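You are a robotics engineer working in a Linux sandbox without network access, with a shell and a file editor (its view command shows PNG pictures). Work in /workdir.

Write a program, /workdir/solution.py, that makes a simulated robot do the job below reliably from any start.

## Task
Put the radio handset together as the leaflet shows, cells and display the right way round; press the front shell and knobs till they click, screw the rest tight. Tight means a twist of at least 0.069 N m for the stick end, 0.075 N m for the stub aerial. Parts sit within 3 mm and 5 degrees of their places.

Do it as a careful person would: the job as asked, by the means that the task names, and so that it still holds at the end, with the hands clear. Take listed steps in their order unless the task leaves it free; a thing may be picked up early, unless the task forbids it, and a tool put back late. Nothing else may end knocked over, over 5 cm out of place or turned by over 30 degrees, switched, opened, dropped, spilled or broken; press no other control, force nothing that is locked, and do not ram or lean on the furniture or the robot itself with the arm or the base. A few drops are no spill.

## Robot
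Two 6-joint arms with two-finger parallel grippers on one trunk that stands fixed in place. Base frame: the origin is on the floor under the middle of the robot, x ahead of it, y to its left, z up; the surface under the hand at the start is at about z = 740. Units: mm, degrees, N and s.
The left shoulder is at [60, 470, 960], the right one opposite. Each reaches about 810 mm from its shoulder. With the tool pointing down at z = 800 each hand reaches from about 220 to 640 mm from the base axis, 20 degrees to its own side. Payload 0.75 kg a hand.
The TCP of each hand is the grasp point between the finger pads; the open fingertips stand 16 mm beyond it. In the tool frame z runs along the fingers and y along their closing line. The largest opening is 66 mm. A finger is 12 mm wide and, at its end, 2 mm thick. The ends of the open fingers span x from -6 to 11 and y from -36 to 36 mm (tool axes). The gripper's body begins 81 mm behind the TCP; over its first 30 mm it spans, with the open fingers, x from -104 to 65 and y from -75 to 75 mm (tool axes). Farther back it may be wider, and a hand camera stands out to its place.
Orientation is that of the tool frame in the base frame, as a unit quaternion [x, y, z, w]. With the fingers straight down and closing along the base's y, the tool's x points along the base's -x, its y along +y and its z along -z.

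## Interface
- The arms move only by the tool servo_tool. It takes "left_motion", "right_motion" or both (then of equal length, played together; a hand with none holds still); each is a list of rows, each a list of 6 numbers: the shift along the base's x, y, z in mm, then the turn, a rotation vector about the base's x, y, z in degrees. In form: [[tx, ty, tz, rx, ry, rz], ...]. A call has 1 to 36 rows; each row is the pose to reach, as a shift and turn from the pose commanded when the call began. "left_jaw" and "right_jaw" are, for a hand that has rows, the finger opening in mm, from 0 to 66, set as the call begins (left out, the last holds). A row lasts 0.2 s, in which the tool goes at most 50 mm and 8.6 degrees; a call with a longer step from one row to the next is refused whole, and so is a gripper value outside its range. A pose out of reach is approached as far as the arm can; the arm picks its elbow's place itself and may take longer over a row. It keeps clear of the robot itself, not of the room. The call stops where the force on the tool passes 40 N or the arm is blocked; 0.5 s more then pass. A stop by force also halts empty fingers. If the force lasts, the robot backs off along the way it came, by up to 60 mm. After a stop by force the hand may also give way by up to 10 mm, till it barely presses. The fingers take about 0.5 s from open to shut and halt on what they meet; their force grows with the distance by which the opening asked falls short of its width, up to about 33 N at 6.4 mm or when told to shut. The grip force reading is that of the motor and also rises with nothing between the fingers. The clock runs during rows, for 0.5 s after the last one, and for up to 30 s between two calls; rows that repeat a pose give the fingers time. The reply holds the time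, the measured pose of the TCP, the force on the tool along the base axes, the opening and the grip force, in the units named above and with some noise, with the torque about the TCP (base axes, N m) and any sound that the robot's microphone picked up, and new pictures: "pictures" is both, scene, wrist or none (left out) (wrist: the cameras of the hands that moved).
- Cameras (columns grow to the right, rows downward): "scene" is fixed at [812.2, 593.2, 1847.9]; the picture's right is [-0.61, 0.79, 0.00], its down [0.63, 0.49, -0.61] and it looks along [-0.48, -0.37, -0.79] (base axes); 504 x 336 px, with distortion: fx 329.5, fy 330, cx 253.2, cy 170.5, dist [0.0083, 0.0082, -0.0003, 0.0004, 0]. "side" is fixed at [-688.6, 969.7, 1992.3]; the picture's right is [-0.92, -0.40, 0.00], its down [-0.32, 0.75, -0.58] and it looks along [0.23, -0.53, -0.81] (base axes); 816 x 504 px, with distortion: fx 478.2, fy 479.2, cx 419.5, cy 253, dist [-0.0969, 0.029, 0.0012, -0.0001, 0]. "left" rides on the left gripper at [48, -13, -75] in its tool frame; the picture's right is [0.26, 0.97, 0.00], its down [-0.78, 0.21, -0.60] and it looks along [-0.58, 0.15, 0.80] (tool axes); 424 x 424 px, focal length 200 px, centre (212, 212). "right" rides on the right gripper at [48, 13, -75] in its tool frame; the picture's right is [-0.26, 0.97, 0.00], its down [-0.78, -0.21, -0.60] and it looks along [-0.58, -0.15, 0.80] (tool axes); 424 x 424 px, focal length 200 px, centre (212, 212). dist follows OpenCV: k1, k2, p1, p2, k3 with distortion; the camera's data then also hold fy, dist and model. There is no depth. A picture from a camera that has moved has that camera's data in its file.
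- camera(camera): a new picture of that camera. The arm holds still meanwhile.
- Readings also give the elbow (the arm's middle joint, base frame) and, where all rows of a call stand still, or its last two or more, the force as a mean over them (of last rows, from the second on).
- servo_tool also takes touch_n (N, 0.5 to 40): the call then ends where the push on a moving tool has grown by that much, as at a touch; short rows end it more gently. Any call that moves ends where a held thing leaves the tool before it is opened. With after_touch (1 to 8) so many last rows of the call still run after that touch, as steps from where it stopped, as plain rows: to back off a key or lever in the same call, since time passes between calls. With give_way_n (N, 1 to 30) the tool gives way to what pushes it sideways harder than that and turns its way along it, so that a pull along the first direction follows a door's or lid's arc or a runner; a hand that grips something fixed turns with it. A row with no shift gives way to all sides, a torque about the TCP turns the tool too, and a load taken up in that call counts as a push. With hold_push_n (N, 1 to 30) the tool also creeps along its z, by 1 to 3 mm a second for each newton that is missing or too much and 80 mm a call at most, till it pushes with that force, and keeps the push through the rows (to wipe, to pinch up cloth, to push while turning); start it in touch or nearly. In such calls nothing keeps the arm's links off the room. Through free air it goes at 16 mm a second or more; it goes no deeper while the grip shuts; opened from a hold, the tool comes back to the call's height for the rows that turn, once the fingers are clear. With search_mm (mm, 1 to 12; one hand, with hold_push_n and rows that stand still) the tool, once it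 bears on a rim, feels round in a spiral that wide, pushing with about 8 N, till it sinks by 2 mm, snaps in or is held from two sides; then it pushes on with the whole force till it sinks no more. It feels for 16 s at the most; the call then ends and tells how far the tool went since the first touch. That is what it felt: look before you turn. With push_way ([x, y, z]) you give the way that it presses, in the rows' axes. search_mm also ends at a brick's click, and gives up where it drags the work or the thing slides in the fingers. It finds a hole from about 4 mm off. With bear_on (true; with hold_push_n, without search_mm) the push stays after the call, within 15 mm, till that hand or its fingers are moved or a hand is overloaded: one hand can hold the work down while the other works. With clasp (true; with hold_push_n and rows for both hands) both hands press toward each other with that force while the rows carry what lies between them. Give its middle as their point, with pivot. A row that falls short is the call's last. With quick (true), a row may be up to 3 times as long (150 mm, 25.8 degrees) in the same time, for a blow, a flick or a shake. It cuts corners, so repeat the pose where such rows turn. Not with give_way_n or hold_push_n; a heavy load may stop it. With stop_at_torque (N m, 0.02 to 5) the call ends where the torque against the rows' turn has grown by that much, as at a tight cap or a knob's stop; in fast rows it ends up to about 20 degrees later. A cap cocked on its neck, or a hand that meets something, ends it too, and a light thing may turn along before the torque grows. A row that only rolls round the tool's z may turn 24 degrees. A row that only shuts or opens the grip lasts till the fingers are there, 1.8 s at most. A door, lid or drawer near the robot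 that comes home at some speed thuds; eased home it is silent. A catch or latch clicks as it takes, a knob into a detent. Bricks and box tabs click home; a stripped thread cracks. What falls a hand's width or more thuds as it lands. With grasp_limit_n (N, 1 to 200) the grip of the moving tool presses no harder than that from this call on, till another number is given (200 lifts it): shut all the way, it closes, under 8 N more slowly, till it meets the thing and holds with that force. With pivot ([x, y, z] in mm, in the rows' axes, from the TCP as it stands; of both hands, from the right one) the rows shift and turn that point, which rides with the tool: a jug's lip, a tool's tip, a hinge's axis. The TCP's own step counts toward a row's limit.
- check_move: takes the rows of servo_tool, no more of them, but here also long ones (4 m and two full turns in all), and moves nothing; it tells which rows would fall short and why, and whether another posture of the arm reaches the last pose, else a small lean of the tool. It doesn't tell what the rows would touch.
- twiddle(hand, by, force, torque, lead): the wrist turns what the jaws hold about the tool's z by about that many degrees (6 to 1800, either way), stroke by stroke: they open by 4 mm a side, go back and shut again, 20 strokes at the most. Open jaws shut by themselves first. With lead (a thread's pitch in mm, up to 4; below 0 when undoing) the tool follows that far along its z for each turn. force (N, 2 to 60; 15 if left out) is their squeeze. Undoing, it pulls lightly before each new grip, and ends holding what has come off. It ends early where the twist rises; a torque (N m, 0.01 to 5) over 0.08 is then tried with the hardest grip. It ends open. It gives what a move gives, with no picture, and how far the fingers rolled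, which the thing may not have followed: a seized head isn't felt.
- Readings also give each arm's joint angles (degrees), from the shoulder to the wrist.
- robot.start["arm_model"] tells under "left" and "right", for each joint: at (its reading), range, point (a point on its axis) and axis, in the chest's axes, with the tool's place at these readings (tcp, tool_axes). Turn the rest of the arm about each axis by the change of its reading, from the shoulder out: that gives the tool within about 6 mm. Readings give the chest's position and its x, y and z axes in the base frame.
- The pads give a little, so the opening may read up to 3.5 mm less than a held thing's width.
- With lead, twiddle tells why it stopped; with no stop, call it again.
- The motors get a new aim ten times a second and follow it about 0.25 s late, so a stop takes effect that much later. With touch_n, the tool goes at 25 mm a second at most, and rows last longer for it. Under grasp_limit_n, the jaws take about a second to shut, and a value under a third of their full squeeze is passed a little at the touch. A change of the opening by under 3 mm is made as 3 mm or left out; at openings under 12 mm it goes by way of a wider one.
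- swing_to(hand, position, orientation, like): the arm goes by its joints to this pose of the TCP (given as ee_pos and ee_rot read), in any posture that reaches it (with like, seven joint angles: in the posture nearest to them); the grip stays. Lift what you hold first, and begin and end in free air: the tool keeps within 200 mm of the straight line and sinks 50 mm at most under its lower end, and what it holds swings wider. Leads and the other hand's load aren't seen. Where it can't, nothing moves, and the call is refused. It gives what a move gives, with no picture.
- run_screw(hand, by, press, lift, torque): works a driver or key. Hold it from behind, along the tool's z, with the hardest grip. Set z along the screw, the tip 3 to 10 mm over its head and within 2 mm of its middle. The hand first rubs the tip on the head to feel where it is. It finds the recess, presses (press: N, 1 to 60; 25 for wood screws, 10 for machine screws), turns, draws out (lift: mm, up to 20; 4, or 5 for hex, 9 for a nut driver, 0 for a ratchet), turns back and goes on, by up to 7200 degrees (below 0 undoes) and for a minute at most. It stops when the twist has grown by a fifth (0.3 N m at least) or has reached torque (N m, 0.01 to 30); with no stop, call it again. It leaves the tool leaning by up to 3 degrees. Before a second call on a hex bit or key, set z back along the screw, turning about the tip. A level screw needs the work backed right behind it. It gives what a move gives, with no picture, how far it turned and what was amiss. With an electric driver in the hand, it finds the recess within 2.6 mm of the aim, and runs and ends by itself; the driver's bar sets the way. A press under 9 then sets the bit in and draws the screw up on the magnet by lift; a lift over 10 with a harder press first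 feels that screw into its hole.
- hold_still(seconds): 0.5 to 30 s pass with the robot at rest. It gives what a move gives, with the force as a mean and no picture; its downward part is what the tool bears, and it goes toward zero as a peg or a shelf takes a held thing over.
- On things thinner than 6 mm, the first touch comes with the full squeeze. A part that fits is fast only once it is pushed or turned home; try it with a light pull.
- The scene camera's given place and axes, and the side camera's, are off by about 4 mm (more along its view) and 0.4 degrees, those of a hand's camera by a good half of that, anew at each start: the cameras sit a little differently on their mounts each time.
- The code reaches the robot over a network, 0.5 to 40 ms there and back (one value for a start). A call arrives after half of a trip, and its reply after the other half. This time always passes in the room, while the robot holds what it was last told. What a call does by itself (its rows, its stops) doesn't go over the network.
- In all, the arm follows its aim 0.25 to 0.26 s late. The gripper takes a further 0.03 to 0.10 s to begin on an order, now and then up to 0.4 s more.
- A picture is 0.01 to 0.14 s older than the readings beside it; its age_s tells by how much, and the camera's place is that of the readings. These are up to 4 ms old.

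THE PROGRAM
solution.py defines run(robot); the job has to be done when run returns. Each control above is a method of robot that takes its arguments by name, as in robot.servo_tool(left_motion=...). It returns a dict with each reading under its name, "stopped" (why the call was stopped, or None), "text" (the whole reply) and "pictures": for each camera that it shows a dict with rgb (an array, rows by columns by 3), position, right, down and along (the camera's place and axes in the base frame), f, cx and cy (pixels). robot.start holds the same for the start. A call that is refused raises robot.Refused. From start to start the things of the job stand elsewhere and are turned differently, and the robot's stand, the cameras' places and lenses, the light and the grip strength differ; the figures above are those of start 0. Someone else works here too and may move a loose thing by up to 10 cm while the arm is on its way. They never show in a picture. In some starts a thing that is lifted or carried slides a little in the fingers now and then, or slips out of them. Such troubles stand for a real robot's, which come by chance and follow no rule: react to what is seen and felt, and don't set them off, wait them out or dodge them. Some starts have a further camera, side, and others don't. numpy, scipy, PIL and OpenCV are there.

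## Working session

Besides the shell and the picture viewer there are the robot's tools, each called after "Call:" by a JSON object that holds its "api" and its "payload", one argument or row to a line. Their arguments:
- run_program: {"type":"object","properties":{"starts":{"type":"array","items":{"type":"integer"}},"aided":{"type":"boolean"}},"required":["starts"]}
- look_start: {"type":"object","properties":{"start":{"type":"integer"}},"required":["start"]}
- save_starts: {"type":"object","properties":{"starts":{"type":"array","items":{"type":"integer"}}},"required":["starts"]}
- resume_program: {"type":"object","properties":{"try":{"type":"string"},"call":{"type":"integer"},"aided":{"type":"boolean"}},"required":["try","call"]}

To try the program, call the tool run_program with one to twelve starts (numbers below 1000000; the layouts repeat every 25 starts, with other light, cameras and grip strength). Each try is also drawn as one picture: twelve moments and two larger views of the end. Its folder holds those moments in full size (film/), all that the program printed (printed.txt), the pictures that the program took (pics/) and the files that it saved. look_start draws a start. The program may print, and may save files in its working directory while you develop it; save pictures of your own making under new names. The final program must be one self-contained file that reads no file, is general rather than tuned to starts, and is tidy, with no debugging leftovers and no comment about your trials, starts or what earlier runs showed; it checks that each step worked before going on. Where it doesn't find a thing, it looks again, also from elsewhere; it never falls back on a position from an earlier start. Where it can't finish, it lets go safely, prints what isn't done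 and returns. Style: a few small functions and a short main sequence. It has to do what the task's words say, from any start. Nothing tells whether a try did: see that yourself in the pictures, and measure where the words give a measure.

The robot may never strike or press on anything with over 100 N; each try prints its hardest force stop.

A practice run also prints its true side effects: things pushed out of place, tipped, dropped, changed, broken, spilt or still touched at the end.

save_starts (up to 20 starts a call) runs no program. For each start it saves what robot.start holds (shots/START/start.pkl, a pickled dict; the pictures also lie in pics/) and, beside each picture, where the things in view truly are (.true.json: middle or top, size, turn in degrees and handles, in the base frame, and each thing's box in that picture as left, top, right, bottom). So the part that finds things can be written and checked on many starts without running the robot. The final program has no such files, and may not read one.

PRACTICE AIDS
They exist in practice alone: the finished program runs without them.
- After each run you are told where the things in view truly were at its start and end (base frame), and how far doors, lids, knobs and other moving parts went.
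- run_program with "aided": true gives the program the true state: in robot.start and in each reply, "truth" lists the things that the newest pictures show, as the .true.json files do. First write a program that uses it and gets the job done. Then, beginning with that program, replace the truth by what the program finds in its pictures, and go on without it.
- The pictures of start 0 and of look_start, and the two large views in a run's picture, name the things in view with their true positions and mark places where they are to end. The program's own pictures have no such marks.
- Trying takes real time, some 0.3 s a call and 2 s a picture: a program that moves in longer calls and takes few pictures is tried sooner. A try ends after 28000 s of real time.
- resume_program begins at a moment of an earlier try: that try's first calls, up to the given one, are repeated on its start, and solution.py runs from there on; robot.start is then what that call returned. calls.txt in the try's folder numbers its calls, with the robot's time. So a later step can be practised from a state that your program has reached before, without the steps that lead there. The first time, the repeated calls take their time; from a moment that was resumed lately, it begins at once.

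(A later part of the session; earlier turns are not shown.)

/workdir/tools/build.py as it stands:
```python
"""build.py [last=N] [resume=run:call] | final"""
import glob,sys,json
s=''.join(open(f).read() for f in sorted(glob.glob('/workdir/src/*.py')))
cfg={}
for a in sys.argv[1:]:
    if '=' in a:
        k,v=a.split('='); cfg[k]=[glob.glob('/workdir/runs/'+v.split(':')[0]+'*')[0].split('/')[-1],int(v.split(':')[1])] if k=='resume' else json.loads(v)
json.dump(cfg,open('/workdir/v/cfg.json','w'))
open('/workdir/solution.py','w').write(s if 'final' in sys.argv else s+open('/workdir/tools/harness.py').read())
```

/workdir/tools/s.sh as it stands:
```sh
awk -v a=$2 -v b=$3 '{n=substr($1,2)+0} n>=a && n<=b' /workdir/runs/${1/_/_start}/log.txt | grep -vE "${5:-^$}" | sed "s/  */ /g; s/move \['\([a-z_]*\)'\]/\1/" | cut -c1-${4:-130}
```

Call:
{"api": "run_program", "payload": {
  "starts": [549,550,552,553,554,555,556,557],
  "aided": true
}}

```text
start 549: the program ran to its end; ended at 1442 s after 723 calls; force stops 0; side effects: none; picture: runs/046_start549/film.png
truly, at the start (base frame, mm): handset cell middle [506.0, 348.0, 763.0], turned -88.0 degrees; handset cell middle [417.0, 282.0, 763.0], turned -161.0 degrees; radio module middle [402.0, -59.0, 759.0], turned -61.0 degrees; display unit middle [571.0, -165.0, 767.0], turned -71.0 degrees; toggle switch middle [433.0, 122.0, 778.0], turned -145.0 degrees; toggle switch middle [675.0, -269.0, 764.0], turned -84.0 degrees; toggle switch middle [426.0, 28.0, 778.0], turned 62.0 degrees; toggle switch middle [621.0, -240.0, 778.0], turned 109.0 degrees; potentiometer middle [637.0, -277.0, 760.0], turned 25.0 degrees; stick gimbal middle [724.0, -209.0, 775.0], turned -136.0 degrees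; potentiometer middle [429.0, -148.0, 774.0], turned 151.0 degrees; stick gimbal middle [671.0, -117.0, 779.0], turned 9.0 degrees; trim knob middle [460.0, -159.0, 761.0], turned -90.0 degrees; stick end middle [374.0, -115.0, 747.0], turned -117.0 degrees; trim knob middle [460.0, -273.0, 747.0], turned -21.0 degrees; handset front shell middle [605.0, 302.0, 773.0], turned -90.0 degrees
truly, at the end (base frame, mm): handset cell middle [549.0, 598.0, 753.0], turned 91.0 degrees; handset cell middle [551.0, 504.0, 753.0], turned 91.0 degrees; display unit middle [519.0, 550.0, 757.0], turned 91.0 degrees; toggle switch middle [452.0, 476.0, 768.0], turned 91.0 degrees; toggle switch middle [451.0, 500.0, 768.0], turned 1.0 degrees; toggle switch middle [450.0, 600.0, 768.0], turned -179.0 degrees; potentiometer middle [451.0, 572.0, 764.0], turned 91.0 degrees; stick gimbal middle [498.0, 498.0, 769.0], turned -179.0 degrees; stick gimbal middle [496.0, 602.0, 769.0], turned 1.0 degrees; trim knob middle [451.0, 527.0, 783.0], turned -129.0 degrees; stick end middle [374.0, -115.0, 747.0], turned -117.0 degrees; trim knob middle [460.0, -273.0, 747.0], turned -21.0 degrees; stick end middle [399.0, -240.0, 749.0], turned -134.0 degrees; handset front shell middle [505.0, 550.0, 771.0], turned 91.0 degrees; stub aerial middle [595.0, -210.0, 794.0], turned -90.0 degrees; handset back shell middle [492.0, 550.0, 757.0], turned 91.0 degrees
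calls 723 real 1348s cpu 147s

start 550: the program ran to its end; ended at 1357 s after 715 calls; force stops 1, the hardest at 40 N; side effects: none; picture: runs/046_start550/film.png
truly, at the start (base frame, mm): handset cell middle [412.0, 392.0, 763.0], turned -80.0 degrees; handset cell middle [348.0, 268.0, 759.0], turned -20.0 degrees; radio module middle [419.0, -297.0, 749.0], turned 97.0 degrees; display unit middle [376.0, -15.0, 767.0], turned -57.0 degrees; toggle switch middle [335.0, 56.0, 764.0], turned 92.0 degrees; toggle switch middle [337.0, 131.0, 747.0], turned -147.0 degrees; toggle switch middle [347.0, -144.0, 764.0], turned 133.0 degrees; toggle switch middle [522.0, -153.0, 778.0], turned 70.0 degrees; potentiometer middle [386.0, 170.0, 774.0], turned 128.0 degrees; stick gimbal middle [654.0, -93.0, 779.0], turned 172.0 degrees; potentiometer middle [543.0, -83.0, 774.0], turned -121.0 degrees; stick gimbal middle [676.0, 103.0, 775.0], turned 45.0 degrees; trim knob middle [425.0, -95.0, 761.0], turned -7.0 degrees; stick end middle [369.0, -176.0, 761.0], turned -165.0 degrees; trim knob middle [411.0, -255.0, 747.0], turned -178.0 degrees; stick end middle [340.0, 179.0, 747.0], turned 165.0 degrees
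truly, at the end (base frame, mm): handset cell middle [512.0, 603.0, 753.0], turned 90.0 degrees; handset cell middle [513.0, 510.0, 753.0], turned 91.0 degrees; radio module middle [446.0, 556.0, 753.0], turned -89.0 degrees; display unit middle [482.0, 557.0, 757.0], turned 91.0 degrees; toggle switch middle [415.0, 482.0, 768.0], turned 0.0 degrees; toggle switch middle [414.0, 506.0, 768.0], turned 90.0 degrees; toggle switch middle [414.0, 606.0, 768.0], turned -179.0 degrees; toggle switch middle [413.0, 630.0, 768.0], turned 91.0 degrees; potentiometer middle [414.0, 534.0, 764.0], turned 90.0 degrees; stick gimbal middle [461.0, 504.0, 769.0], turned 91.0 degrees; potentiometer middle [414.0, 578.0, 764.0], turned 1.0 degrees; stick gimbal middle [459.0, 608.0, 769.0], turned -180.0 degrees; trim knob middle [414.0, 534.0, 783.0], turned 179.0 degrees; stick end middle [369.0, -177.0, 761.0], turned -165.0 degrees; trim knob middle [411.0, -255.0, 747.0], turned -178.0 degrees; stick end middle [340.0, 179.0, 747.0], turned 165.0 degrees
calls 715 real 1350s cpu 177s

start 552: the program ran to its end; ended at 1334 s after 648 calls; force stops 0; side effects: none; picture: runs/046_start552/film.png
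truly, at the start (base frame, mm): handset cell middle [383.0, 492.0, 749.0], turned -31.0 degrees; handset cell middle [316.0, 293.0, 763.0], turned -126.0 degrees; radio module middle [316.0, -56.0, 763.0], turned -101.0 degrees; display unit middle [534.0, -277.0, 754.0], turned 161.0 degrees; toggle switch middle [334.0, 142.0, 778.0], turned 81.0 degrees; toggle switch middle [282.0, 6.0, 764.0], turned 135.0 degrees; toggle switch middle [419.0, -75.0, 778.0], turned -21.0 degrees; toggle switch middle [496.0, -149.0, 778.0], turned 177.0 degrees; potentiometer middle [427.0, 208.0, 774.0], turned 94.0 degrees; stick gimbal middle [551.0, -130.0, 779.0], turned 52.0 degrees; potentiometer middle [391.0, -294.0, 760.0], turned 147.0 degrees; stick gimbal middle [603.0, 54.0, 779.0], turned 85.0 degrees; trim knob middle [382.0, -207.0, 761.0], turned -115.0 degrees; stick end middle [293.0, 51.0, 749.0], turned 166.0 degrees; trim knob middle [382.0, -267.0, 748.0], turned -13.0 degrees; stick end middle [369.0, 346.0, 761.0], turned 20.0 degrees
truly, at the end (base frame, mm): handset cell middle [493.0, 495.0, 753.0], turned 43.0 degrees; handset cell middle [562.0, 559.0, 753.0], turned 43.0 degrees; radio module middle [482.0, 576.0, 753.0], turned -137.0 degrees; display unit middle [507.0, 549.0, 757.0], turned 43.0 degrees; toggle switch middle [406.0, 549.0, 768.0], turned -137.0 degrees; toggle switch middle [423.0, 565.0, 768.0], turned 133.0 degrees; toggle switch middle [514.0, 649.0, 768.0], turned -137.0 degrees; potentiometer middle [444.0, 584.0, 764.0], turned 43.0 degrees; stick gimbal middle [454.0, 530.0, 769.0], turned -47.0 degrees; potentiometer middle [476.0, 614.0, 764.0], turned -47.0 degrees; stick gimbal middle [530.0, 601.0, 769.0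], turned 43.0 degrees; trim knob middle [444.0, 584.0, 783.0], turned 84.0 degrees; stick end middle [293.0, 51.0, 749.0], turned 166.0 degrees; trim knob middle [382.0, -267.0, 748.0], turned -13.0 degrees; handset front shell middle [497.0, 560.0, 771.0], turned 43.0 degrees; stub aerial middle [495.0, -210.0, 794.0], turned -90.0 degrees
calls 648 real 1235s cpu 121s

start 553: the program ran to its end; ended at 1223 s after 628 calls; force stops 0; side effects: none; picture: runs/046_start553/film.png
truly, at the start (base frame, mm): handset cell middle [348.0, 295.0, 763.0], turned 143.0 degrees; handset cell middle [332.0, 119.0, 763.0], turned 112.0 degrees; radio module middle [292.0, -321.0, 756.0], turned -13.0 degrees; display unit middle [567.0, -338.0, 767.0], turned -9.0 degrees; toggle switch middle [425.0, -170.0, 778.0], turned -76.0 degrees; toggle switch middle [394.0, 150.0, 778.0], turned -82.0 degrees; toggle switch middle [471.0, -207.0, 778.0], turned 92.0 degrees; toggle switch middle [292.0, -170.0, 764.0], turned -137.0 degrees; potentiometer middle [350.0, -132.0, 774.0], turned -54.0 degrees; stick gimbal middle [598.0, -122.0, 779.0], turned 5.0 degrees; potentiometer middle [348.0, -395.0, 760.0], turned -135.0 degrees; stick gimbal middle [629.0, -196.0, 774.0], turned -158.0 degrees; trim knob middle [360.0, -259.0, 761.0], turned -90.0 degrees; stick end middle [488.0, -128.0, 761.0], turned 89.0 degrees; trim knob middle [360.0, -306.0, 761.0], turned -90.0 degrees; stick end middle [290.0, -7.0, 747.0], turned -120.0 degrees
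truly, at the end (base frame, mm): handset cell middle [452.0, 527.0, 753.0], turned 178.0 degrees; radio module middle [403.0, 462.0, 753.0], turned 178.0 degrees; display unit middle [404.0, 498.0, 757.0], turned 178.0 degrees; toggle switch middle [475.0, 427.0, 768.0], turned 178.0 degrees; toggle switch middle [451.0, 428.0, 768.0], turned -92.0 degrees; toggle switch middle [352.0, 432.0, 768.0], turned -2.0 degrees; toggle switch middle [327.0, 433.0, 768.0], turned -92.0 degrees; potentiometer middle [379.0, 431.0, 764.0], turned -2.0 degrees; stick gimbal middle [455.0, 474.0, 769.0], turned -2.0 degrees; potentiometer middle [424.0, 429.0, 764.0], turned 88.0 degrees; stick gimbal middle [351.0, 478.0, 769.0], turned -2.0 degrees; trim knob middle [424.0, 429.0, 783.0], turned -142.0 degrees; stick end middle [487.0, -128.0, 761.0], turned 89.0 degrees; trim knob middle [360.0, -306.0, 761.0], turned -90.0 degrees; stick end middle [290.0, -7.0, 747.0], turned -120.0 degrees; handset front shell middle [403.0, 484.0, 771.0], turned 178.0 degrees
calls 628 real 1218s cpu 122s

start 554: the program ran to its end; ended at 1190 s after 625 calls; force stops 0; side effects: none; picture: runs/046_start554/film.png
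truly, at the start (base frame, mm): handset cell middle [322.0, 287.0, 749.0], turned 118.0 degrees; handset cell middle [370.0, 226.0, 763.0], turned 147.0 degrees; radio module middle [529.0, -316.0, 749.0], turned -3.0 degrees; display unit middle [575.0, -318.0, 753.0], turned 85.0 degrees; toggle switch middle [656.0, -327.0, 747.0], turned -171.0 degrees; toggle switch middle [386.0, -24.0, 778.0], turned 60.0 degrees; toggle switch middle [346.0, -58.0, 764.0], turned 25.0 degrees; toggle switch middle [418.0, 117.0, 778.0], turned -36.0 degrees; potentiometer middle [339.0, -252.0, 747.0], turned 152.0 degrees; stick gimbal middle [681.0, 50.0, 772.0], turned 1.0 degrees; potentiometer middle [373.0, -117.0, 774.0], turned 65.0 degrees; stick gimbal middle [673.0, -84.0, 775.0], turned -145.0 degrees; trim knob middle [410.0, -209.0, 761.0], turned -90.0 degrees; stick end middle [519.0, -103.0, 761.0], turned 76.0 degrees; trim knob middle [414.0, -276.0, 761.0], turned -102.0 degrees; stick end middle [330.0, -314.0, 747.0], turned -144.0 degrees
truly, at the end (base frame, mm): handset cell middle [496.0, 578.0, 753.0], turned 180.0 degrees; handset cell middle [402.0, 579.0, 753.0], turned 179.0 degrees; radio module middle [448.0, 512.0, 753.0], turned 179.0 degrees; display unit middle [448.0, 548.0, 757.0], turned 179.0 degrees; toggle switch middle [521.0, 479.0, 768.0], turned 89.0 degrees; toggle switch middle [497.0, 479.0, 768.0], turned -1.0 degrees; toggle switch middle [397.0, 481.0, 768.0], turned -1.0 degrees; toggle switch middle [373.0, 481.0, 768.0], turned -91.0 degrees; potentiometer middle [425.0, 480.0, 764.0], turned 89.0 degrees; stick gimbal middle [500.0, 525.0, 769.0], turned -91.0 degrees; potentiometer middle [469.0, 480.0, 764.0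], turned -1.0 degrees; stick gimbal middle [396.0, 526.0, 769.0], turned 89.0 degrees; trim knob middle [469.0, 480.0, 783.0], turned 39.0 degrees; stick end middle [520.0, -103.0, 761.0], turned 76.0 degrees; trim knob middle [414.0, -276.0, 761.0], turned -102.0 degrees; stick end middle [330.0, -314.0, 747.0], turned -144.0 degrees
calls 625 real 1196s cpu 126s

start 555: the program ran to its end; ended at 1190 s after 611 calls; force stops 0; side effects: none; picture: runs/046_start555/film.png
truly, at the start (base frame, mm): handset cell middle [416.0, 383.0, 749.0], turned -156.0 degrees; handset cell middle [419.0, 262.0, 763.0], turned -77.0 degrees; radio module middle [432.0, -156.0, 763.0], turned 59.0 degrees; display unit middle [380.0, -48.0, 767.0], turned 153.0 degrees; toggle switch middle [554.0, -326.0, 764.0], turned -169.0 degrees; toggle switch middle [351.0, 34.0, 764.0], turned 179.0 degrees; toggle switch middle [504.0, -108.0, 778.0], turned 107.0 degrees; toggle switch middle [445.0, -201.0, 778.0], turned 121.0 degrees; potentiometer middle [332.0, 104.0, 747.0], turned -149.0 degrees; stick gimbal middle [631.0, -148.0, 779.0], turned -139.0 degrees; potentiometer middle [338.0, -137.0, 747.0], turned -121.0 degrees; stick gimbal middle [707.0, -261.0, 765.0], turned 154.0 degrees; trim knob middle [394.0, -217.0, 761.0], turned -89.0 degrees; stick end middle [335.0, -168.0, 747.0], turned -77.0 degrees; trim knob middle [400.0, -286.0, 761.0], turned 15.0 degrees; stick end middle [346.0, 309.0, 749.0], turned -143.0 degrees
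truly, at the end (base frame, mm): handset cell middle [485.0, 571.0, 753.0], turned -165.0 degrees; handset cell middle [394.0, 547.0, 753.0], turned -165.0 degrees; radio module middle [457.0, 494.0, 753.0], turned -165.0 degrees; display unit middle [447.0, 529.0, 757.0], turned -165.0 degrees; toggle switch middle [537.0, 483.0, 768.0], turned 105.0 degrees; toggle switch middle [513.0, 477.0, 768.0], turned -164.0 degrees; toggle switch middle [417.0, 451.0, 768.0], turned -165.0 degrees; toggle switch middle [394.0, 444.0, 768.0], turned -75.0 degrees; potentiometer middle [486.0, 470.0, 764.0], turned -165.0 degrees; stick gimbal middle [503.0, 522.0, 769.0], turned -165.0 degrees; potentiometer middle [444.0, 458.0, 764.0], turned 15.0 degrees; stick gimbal middle [403.0, 494.0, 769.0], turned -165.0 degrees; trim knob middle [486.0, 470.0, 783.0], turned 121.0 degrees; stick end middle [335.0, -168.0, 747.0], turned -77.0 degrees; trim knob middle [400.0, -286.0, 761.0], turned 15.0 degrees; handset front shell middle [451.0, 516.0, 771.0], turned -165.0 degrees
calls 611 real 1138s cpu 115s

start 556: the program ran to its end; ended at 1340 s after 692 calls; force stops 0; side effects: none; picture: runs/046_start556/film.png
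truly, at the start (base frame, mm): handset cell middle [338.0, 276.0, 749.0], turned -146.0 degrees; handset cell middle [402.0, -14.0, 763.0], turned 175.0 degrees; radio module middle [673.0, -434.0, 758.0], turned -63.0 degrees; display unit middle [337.0, -278.0, 760.0], turned -136.0 degrees; toggle switch middle [507.0, -285.0, 778.0], turned -112.0 degrees; toggle switch middle [492.0, -367.0, 778.0], turned 112.0 degrees; toggle switch middle [413.0, -486.0, 764.0], turned -100.0 degrees; toggle switch middle [453.0, -230.0, 778.0], turned 88.0 degrees; potentiometer middle [388.0, -232.0, 774.0], turned 127.0 degrees; stick gimbal middle [606.0, -427.0, 779.0], turned -106.0 degrees; potentiometer middle [485.0, -234.0, 774.0], turned 92.0 degrees; stick gimbal middle [674.0, -117.0, 775.0], turned 70.0 degrees; trim knob middle [415.0, -389.0, 761.0], turned -14.0 degrees; stick end middle [346.0, -393.0, 747.0], turned 159.0 degrees; trim knob middle [397.0, -436.0, 761.0], turned 79.0 degrees; stick end middle [332.0, 109.0, 747.0], turned 180.0 degrees
truly, at the end (base frame, mm): handset cell middle [418.0, 323.0, 753.0], turned -76.0 degrees; handset cell middle [397.0, 415.0, 753.0], turned -77.0 degrees; radio module middle [473.0, 383.0, 753.0], turned 103.0 degrees; display unit middle [437.0, 376.0, 757.0], turned -77.0 degrees; toggle switch middle [487.0, 463.0, 768.0], turned 103.0 degrees; toggle switch middle [492.0, 439.0, 768.0], turned 13.0 degrees; toggle switch middle [515.0, 342.0, 768.0], turned -167.0 degrees; toggle switch middle [520.0, 319.0, 768.0], turned 13.0 degrees; potentiometer middle [499.0, 412.0, 764.0], turned -77.0 degrees; stick gimbal middle [447.0, 431.0, 769.0], turned 13.0 degrees; potentiometer middle [509.0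, 369.0, 764.0], turned 13.0 degrees; stick gimbal middle [471.0, 330.0, 769.0], turned 103.0 degrees; trim knob middle [415.0, -389.0, 761.0], turned -14.0 degrees; stick end middle [346.0, -393.0, 747.0], turned 159.0 degrees; trim knob middle [499.0, 412.0, 783.0], turned -21.0 degrees; stick end middle [332.0, 109.0, 747.0], turned 180.0 degrees
calls 692 real 1283s cpu 119s

start 557: the program ran to its end; ended at 1197 s after 602 calls; force stops 0; side effects: none; picture: runs/046_start557/film.png
truly, at the start (base frame, mm): handset cell middle [363.0, 200.0, 763.0], turned -179.0 degrees; handset cell middle [336.0, 116.0, 763.0], turned 114.0 degrees; radio module middle [524.0, -253.0, 763.0], turned 16.0 degrees; display unit middle [325.0, -109.0, 767.0], turned -63.0 degrees; toggle switch middle [294.0, -234.0, 764.0], turned -133.0 degrees; toggle switch middle [391.0, 100.0, 778.0], turned 65.0 degrees; toggle switch middle [437.0, -378.0, 764.0], turned 133.0 degrees; toggle switch middle [504.0, -343.0, 778.0], turned -104.0 degrees; potentiometer middle [412.0, 133.0, 774.0], turned 86.0 degrees; stick gimbal middle [593.0, -277.0, 779.0], turned 28.0 degrees; potentiometer middle [542.0, -342.0, 774.0], turned -122.0 degrees; stick gimbal middle [608.0, -49.0, 779.0], turned 33.0 degrees; trim knob middle [360.0, -200.0, 761.0], turned 180.0 degrees; stick end middle [293.0, -171.0, 749.0], turned -150.0 degrees; trim knob middle [345.0, -311.0, 761.0], turned -31.0 degrees; stick end middle [326.0, -277.0, 761.0], turned 144.0 degrees
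truly, at the end (base frame, mm): handset cell middle [471.0, 512.0, 753.0], turned -179.0 degrees; handset cell middle [377.0, 511.0, 753.0], turned -179.0 degrees; radio module middle [425.0, 444.0, 753.0], turned -179.0 degrees; display unit middle [424.0, 480.0, 757.0], turned -179.0 degrees; toggle switch middle [499.0, 413.0, 768.0], turned 91.0 degrees; toggle switch middle [475.0, 413.0, 768.0], turned 91.0 degrees; toggle switch middle [375.0, 412.0, 768.0], turned 1.0 degrees; toggle switch middle [351.0, 411.0, 768.0], turned 1.0 degrees; potentiometer middle [447.0, 412.0, 764.0], turned 91.0 degrees; stick gimbal middle [477.0, 459.0, 769.0], turned 91.0 degrees; potentiometer middle [403.0, 412.0, 764.0], turned 91.0 degrees; stick gimbal middle [373.0, 458.0, 769.0], turned 91.0 degrees; trim knob middle [447.0, 412.0, 783.0], turned -69.0 degrees; stick end middle [293.0, -171.0, 749.0], turned -150.0 degrees; trim knob middle [345.0, -311.0, 761.0], turned -31.0 degrees; stick end middle [328.0, -277.0, 761.0], turned 58.0 degrees
calls 602 real 1187s cpu 148s
```

```bash
cd /workdir && for s in 549 550 552 553 554 555 556 557; do echo "== $s"; n=$(grep DROP runs/046_start$s/log.txt | head -1 | sed 's/\[\([0-9]*\)\].*/\1/'); sh tools/s.sh 046_$s $n 2000 110 | grep -E "MISHAP|SHELL|INSPECT|STOP|== part|sinks" | grep -v "on purpose" | sed 's/ real.*//' | tr '\n' ';' | cut -c1-900; echo; echo "before: $(awk -v a=$n '{n=substr($1,2)+0} n<a' runs/046_start$s/log.txt | grep MISHAP | cut -c1-100| tr '\n' ';')"; done
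```

```text
== 549
[578] == part 13 front shell;[592] SHELL [556.3 512.5 762. ] tilt 12 q 0.93;[592] == part 13 front shell;[614] INSPECT doubts ['cell', 'cell'];[614] == part 2 cell;[618] == part 3 cell;[624] == part 13 front shell;[640] sinks_in [ 1.4 0.1 0.5 0.1 0.1 -0. ] F [0.6, 0.5, 0.3] w 11.2;[641] sinks_in [-0.8 0.7 -1.7 0.1 0.2 0.2] F [5.2, 0.6, -3.1] w 11.2;[642] sinks_in [-0.3 -0.1 -0.7 0.1 0.3 -0.1] F [-0.2, 0.0, -3.7] w 11.2;[643] sinks_in [-1.2 -0.3 -1.2 -0.2 0.3 -0.1] F [-0.7, -0.4, -0.2] w 11.2;[644] sinks_in [-1.5 -0.2 1.1 -0. 0.1 -0. ] F [-4.2, -0.9, 5.5] w 11.2;[644] sinks True [-2.8 -0.5 0.1 -0.2 0.4 -0.2];[649] == part 13 front shell;[663] == part 14 knob;[680] == part 14 knob;[698] sinks_in [ 0.9 1.1 1.2 -0.1 -0.2 -0.1] F [3.9, 0.3, -0.9] w 14.6;[699] sinks_in [ 0.9 0.4 -0.3 0. -0.1 0. ] F [-0.6, 0.5, 1.8] w 14.6;[700] sinks_in [-0.5 -0.1 0.2 0. 0.2 -0. ] F [3.2, -0.2, -2.3] w 14.6;[7

before: [141] MISHAP move_on/approach it does not stay in one place;
== 550
[572] == part 13 front shell;[586] SHELL [482.3 546.7 766. ] tilt 18 q 0.96;[586] == part 13 front shell;[609] INSPECT doubts ['yellow toggle', 'white toggle'];[609] == part 6 yellow toggle;[615] == part 8 white toggle;[621] == part 13 front shell;[637] sinks_in [-0.2 -0.4 -1. 0.1 -0.1 -0.1] F [0.4, 0.4, 1.3] w 21.1;[638] sinks_in [-0. -0.3 -0.2 0. 0.1 -0.1] F [-4.5, -0.8, -1.3] w 21.1;[639] sinks_in [-1.6 -0.1 -1.3 -0.2 0.3 -0.3] F [-0.9, 0.8, 0.7] w 21.1;[640] sinks_in [ 0.3 0.3 0.5 -0.1 -0.2 0.4] F [0.8, 0.4, 4.9] w 21.1;[640] sinks True [-1.2 0.1 -0.5 -0.3 0.1 0.1];[645] == part 13 front shell;[660] == part 14 knob;[673] == part 14 knob;[690] sinks_in [ 1.4 -0.2 1.2 0.3 -0.4 -0.3] F [3.8, 0.6, -0.9] w 14.6;[691] sinks_in [-0.1 0.1 -0.4 0.1 0.2 -0.3] F [-3.5, -1.3, -0.2] w 14.6;[692] sinks_in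 [ 0.2 0.2 0.7 0.1 -0.2 -0.1] F [1.4, -0.1, 2.0] w 14.6;[693] sinks_in [ 0.6 0. 2.4 0. -0.1 -0

before: [257] MISHAP move_on/approach/track it is not where it was;
== 552
[519] == part 13 front shell;[533] SHELL [497.8 556.9 762.5] tilt 9 q 0.98;[533] == part 13 front shell;[555] INSPECT doubts ['cell'];[555] == part 2 cell;[562] == part 13 front shell;[575] sinks_in [ 0.4 -0.5 -0.4 0.2 0.1 -0.3] F [-4.2, -2.1, -0.3] w 21.2;[576] sinks_in [-0.3 0.3 -0.8 -0. 0. -0.1] F [3.6, 1.4, -2.1] w 21.2;[577] sinks_in [-1.4 -1.8 -1.8 -0.2 0.4 -0. ] F [-1.4, 0.0, -0.7] w 21.2;[578] sinks_in [ 0.9 1.4 0.5 0.3 -0.2 -0. ] F [1.7, 1.6, 1.2] w 21.2;[578] sinks True [-0.5 -0.4 -0.5 0.1 0.2 -0.1];[583] == part 13 front shell;[598] == part 14 knob;[612] == part 14 knob;[630] sinks_in [ 0.2 0.5 0.7 0. -0.1 -0.1] F [-3.2, -0.7, 0.9] w 14.8;[631] sinks_in [ 0.4 -0.3 0.1 0.1 -0.1 -0.2] F [0.3, 0.1, 2.7] w 14.8;[632] sinks_in [ 0.7 0.1 3.6 0. -0.3 0.1] F [-2.2, -0.1, 9.9] w 14.8;[632] sinks True [ 1.2 -0.2 1.1 0.1 -0.4 -0.1];[637] == part 14 knob;[648] == part 15 knob;

before: [161] MISHAP move_on/approach it does not stay in one place;[197] MISHAP move_on/approach/track it is not where it was;
== 553
[494] == part 13 front shell;[508] SHELL [428.9 463.9 774.3] tilt 2 q 0.99;[508] == part 13 front shell;[529] INSPECT doubts ['red toggle'];[529] == part 5 red toggle;[535] == part 13 front shell;[551] sinks_in [-0.1 0.5 -0.6 0.1 -0.3 0.1] F [1.2, -0.9, 0.6] w 11.1;[552] sinks_in [-0.1 -0.2 -0.5 0. 0.1 -0.2] F [-0.6, -0.9, 0.1] w 11.1;[553] sinks_in [ 0.6 -0.7 1. 0.1 0. 0.2] F [-0.5, 0.2, 5.4] w 11.1;[553] sinks True [ 0.5 -0.9 0. 0.2 0.1 -0.1];[558] == part 13 front shell;[574] == part 14 knob;[589] == part 14 knob;[607] sinks_in [ 0.3 -0.3 0.8 0.1 -0.2 0.2] F [4.6, -0.5, -0.9] w 14.7;[608] sinks_in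 [-1.3 0.1 -0.1 0. 0.1 0. ] F [-0.3, 0.4, 2.7] w 14.7;[609] sinks_in [ 1.7 -0.2 2.4 -0.1 -0.5 0.1] F [-1.0, -0.4, 7.1] w 14.7;[609] sinks True [ 0.4 -0. -0.1 -0.1 -0.5 0.1];[614] == part 14 knob;[628] == part 15 knob;

before: 
== 554
[499] == part 13 front shell;[514] SHELL [488. 483.8 772.1] tilt 3 q 0.92;[514] == part 13 front shell;[536] INSPECT doubts ['yellow toggle'];[536] == part 6 yellow toggle;[540] == part 13 front shell;[553] sinks_in [-0. 0. -0.9 -0.1 -0.1 0.1] F [0.3, -0.4, 0.9] w 11.2;[554] sinks_in [ 0.1 0.2 -1.2 0.2 0.1 0.3] F [0.7, -0.3, 0.4] w 11.2;[555] sinks_in [ 1.5 0.1 0.8 0.1 -0.2 -0.1] F [-1.3, 0.4, 7.2] w 11.2;[555] sinks True [ 1.6 0.3 -0.2 0.3 -0.2 0.2];[560] == part 13 front shell;[572] == part 14 knob;[585] == part 14 knob;[604] sinks_in [ 0.3 -0.4 0.7 -0. -0.1 -0.2] F [4.6, 0.8, -1.5] w 14.4;[605] sinks_in [-0.7 1. -0.1 0.1 0.1 -0.1] F [0.1, 0.1, 1.7] w 14.4;[606] sinks_in [ 1.1 -0.1 2.4 0. -0.4 0.1] F [-0.2, -0.4, 6.9] w 14.4;[606] sinks True [ 0.4 0.9 -0.1 0.1 -0.3 0. ];[611] == part 14 knob;[625] == part 15 knob;

before: 
== 555
[489] == part 13 front shell;[503] SHELL [448.7 513.9 752.7] tilt 0 q 0.97;[503] == part 13 front shell;[525] INSPECT doubts [];[525] == part 13 front shell;[538] sinks_in [-0. 0.3 -0.3 -0.2 0. 0. ] F [0.5, 0.0, 0.2] w 11.2;[539] sinks_in [ 0.2 0.4 0. -0.2 0. 0.1] F [0.5, 0.6, 0.4] w 11.2;[540] sinks_in [0.3 0. 0.9 0.1 0. 0. ] F [-0.2, 0.3, 3.4] w 11.2;[540] sinks True [ 0.5 0.4 -0.1 -0.1 0.1 0.1];[545] == part 13 front shell;[558] == part 14 knob;[572] == part 14 knob;[589] sinks_in [ 0.9 -0.3 1.3 -0.2 -0.4 0.2] F [5.2, 0.2, -2.0] w 14.5;[590] sinks_in [ 0.7 -0.4 0. -0. -0.1 0.2] F [-5.0, -0.2, 1.7] w 14.5;[591] sinks_in [0.2 0.4 0.3 0.2 0. 0.1] F [3.2, -0.1, -2.3] w 14.5;[592] sinks_in [-1.4 0.4 -0.9 0.2 0.4 0.1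] F [-0.5, 0.2, 1.4] w 14.5;[593] sinks_in [ 1.5 -0.1 2.3 -0. -0.5 -0. ] F [0.4, -0.6, 7.7] w 14.5;[593] sinks True [ 0.1 0.3 -0.2 0.1 -0.1 0.1];[598] == part 14 knob;[611] == p

before: 
== 556
[555] == part 13 front shell;[569] SHELL [523. 296.4 768.2] tilt 8 q 0.95;[569] == part 13 front shell;[590] INSPECT doubts [];[590] == part 13 front shell;[607] sinks_in [ 1.2 -0.2 0.9 -0.1 -0.3 0.2] F [-0.1, 0.0, 0.6] w 11.2;[608] sinks_in [ 0.6 -0.1 -0.4 -0. -0.1 0.2] F [0.1, 0.5, 0.0] w 11.2;[609] sinks_in [ 0.1 -0. -0.3 -0.2 0. 0. ] F [3.2, -0.9, -3.0] w 11.2;[610] sinks_in [ 0.7 0.4 -1.4 -0.1 -0. 0.1] F [0.2, -0.5, 0.7] w 11.2;[611] sinks_in [ 0.2 -1.1 1.3 0.1 -0.1 -0.1] F [0.6, 0.0, 4.0] w 11.2;[611] sinks True [ 0.9 -0.7 0.3 0. -0.1 -0. ];[616] == part 13 front shell;[629] == part 14 knob;[649] == part 14 knob;[669] sinks_in [ 1.3 0.5 0.2 0.2 -0.1 0.4] F [3.6, 0.1, 0.0] w 14.5;[670] sinks_in [ 1.2 0.4 -0.1 0.1 -0.2 0.2] F [4.9, -0.6, -1.6] w 14.5;[671] sinks_in [ 0.5 -0.3 -0. 0.1 -0.2 -0.2] F [5.4, -0.6, -2.0] w 14.5;[672] sinks_in [-1. 0.9 -0.4 -0.1 0.3 -0.2] F [-0.2, 0.0, 1.5] 

before: 
== 557
[471] == part 13 front shell;[485] SHELL [445.7 417. 770.9] tilt 3 q 1.01;[485] == part 13 front shell;[507] INSPECT doubts [];[507] == part 13 front shell;[521] sinks_in [-0.4 0.9 -0.8 0.2 0.2 -0.1] F [-0.3, -0.5, 0.6] w 11.3;[522] sinks_in [-0.1 -0.2 -0.6 0.2 0.1 -0.1] F [2.8, 0.8, -2.0] w 11.3;[523] sinks_in [-0.7 -0.3 -1.2 0.1 0.4 -0.1] F [-0.9, -0.3, 0.6] w 11.3;[524] sinks_in [ 0.7 0.2 0.6 0. -0.4 0. ] F [0.2, -0.8, 2.2] w 11.3;[524] sinks True [-0. -0.2 -0.4 0.1 0.1 -0.1];[529] == part 13 front shell;[545] == part 14 knob;[558] == part 14 knob;[576] sinks_in [ 1.2 -0.2 1.1 0.1 -0.1 0.1] F [4.7, -0.6, -1.4] w 14.8;[577] sinks_in [ 1.1 -0.2 1.4 0.1 -0.1 0.1] F [3.0, -0.2, -1.7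] w 14.8;[578] sinks_in [ 0.3 -0.6 0.1 -0.1 -0. 0.1] F [-0.1, 0.1, 2.2] w 14.8;[579] sinks_in [ 0.1 0.8 -0.8 0.1 0. -0. ] F [-0.4, 0.4, 2.4] w 14.8;[580] sinks_in [-1.5 -0.2 0.1 0. 0.2 -0.1] F [2.9, 0.2, -1.9] 

before: 
```

```bash
cd /workdir && python tools/build.py final && python tools/lint.py && cp solution.py v/final047.py && rm -rf v/src047 && cp -r src v/src047 && grep -nE "open\(|pickle|os\.|truth|/workdir|print\(|import " solution.py; grep -nE "#" solution.py | cut -c1-150; sed -n 1,30p solution.py
```

```text
1929 lines; long: []
5:import collections
6:import contextlib
7:import itertools
9:import cv2
10:import numpy as np
11:from scipy.spatial import ConvexHull
12:from scipy.spatial.transform import Rotation
1907:            print(f'{part.kind.name}: {mishap}'.split(';')[0])
1923:        print('The handset is put together.')
1925:        print(f'Stopped: {mishap}. Not done:', ', '.join(part.kind.name for part in bench.parts if not is_done(part)))
18:# ---------------------------------------------------------------- geometry
156:# ---------------------------------------------------------------- kinematics
203:# ---------------------------------------------------------------- models
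205:# Each colour is one or two boxes in the space of tones: brightness, red over green, green over blue.
355:# ---------------------------------------------------------------- pictures
512:# ---------------------------------------------------------------- calibration
552:# ---------------------------------------------------------------- arms
555:STIFFNESS = np.array([0.75, 4.6, 5.0, 0.17, 0.65, 0.17])  # N m per degree
747:# ---------------------------------------------------------------- finding parts
975:# ---------------------------------------------------------------- the bench
1129:# ---------------------------------------------------------------- planning
1328:# ---------------------------------------------------------------- moving about and looking
1330:# Where the right arm looks from (the left mirrors it): position, azimuth off its own line, lean and roll.
1592:# ---------------------------------------------------------------- handling parts
1595:TWIST_MARGIN = 0.08  # N m, for the wrist's friction and the noise of its reading
1849:# ---------------------------------------------------------------- the job
"""Assembles the radio handset with two soft arms and their hand cameras.

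Lengths are in mm, angles in degrees, and a pose is a 4 x 4 matrix in the base frame.
"""
import collections
import contextlib
import itertools

import cv2
import numpy as np
from scipy.spatial import ConvexHull
from scipy.spatial.transform import Rotation

TABLE_TOP, MAT_TOP = 740.0, 754.0
X, Y, Z = np.eye(3)


# ---------------------------------------------------------------- geometry

def pose(position=(0, 0, 0), turn=(0, 0, 0)):
    """A pose from a position and a rotation vector; either may be a stack."""
    position, turn = np.broadcast_arrays(np.asarray(position, float), np.asarray(turn, float))
    out = np.zeros(turn.shape[:-1] + (4, 4))
    rotations = Rotation.from_rotvec(np.radians(turn.reshape(-1, 3))).as_matrix()
    out[..., :3, :3] = rotations.reshape(turn.shape[:-1] + (3, 3))
    out[..., :3, 3], out[..., 3, 3] = position, 1
    return out


def about(axis, angle):
```

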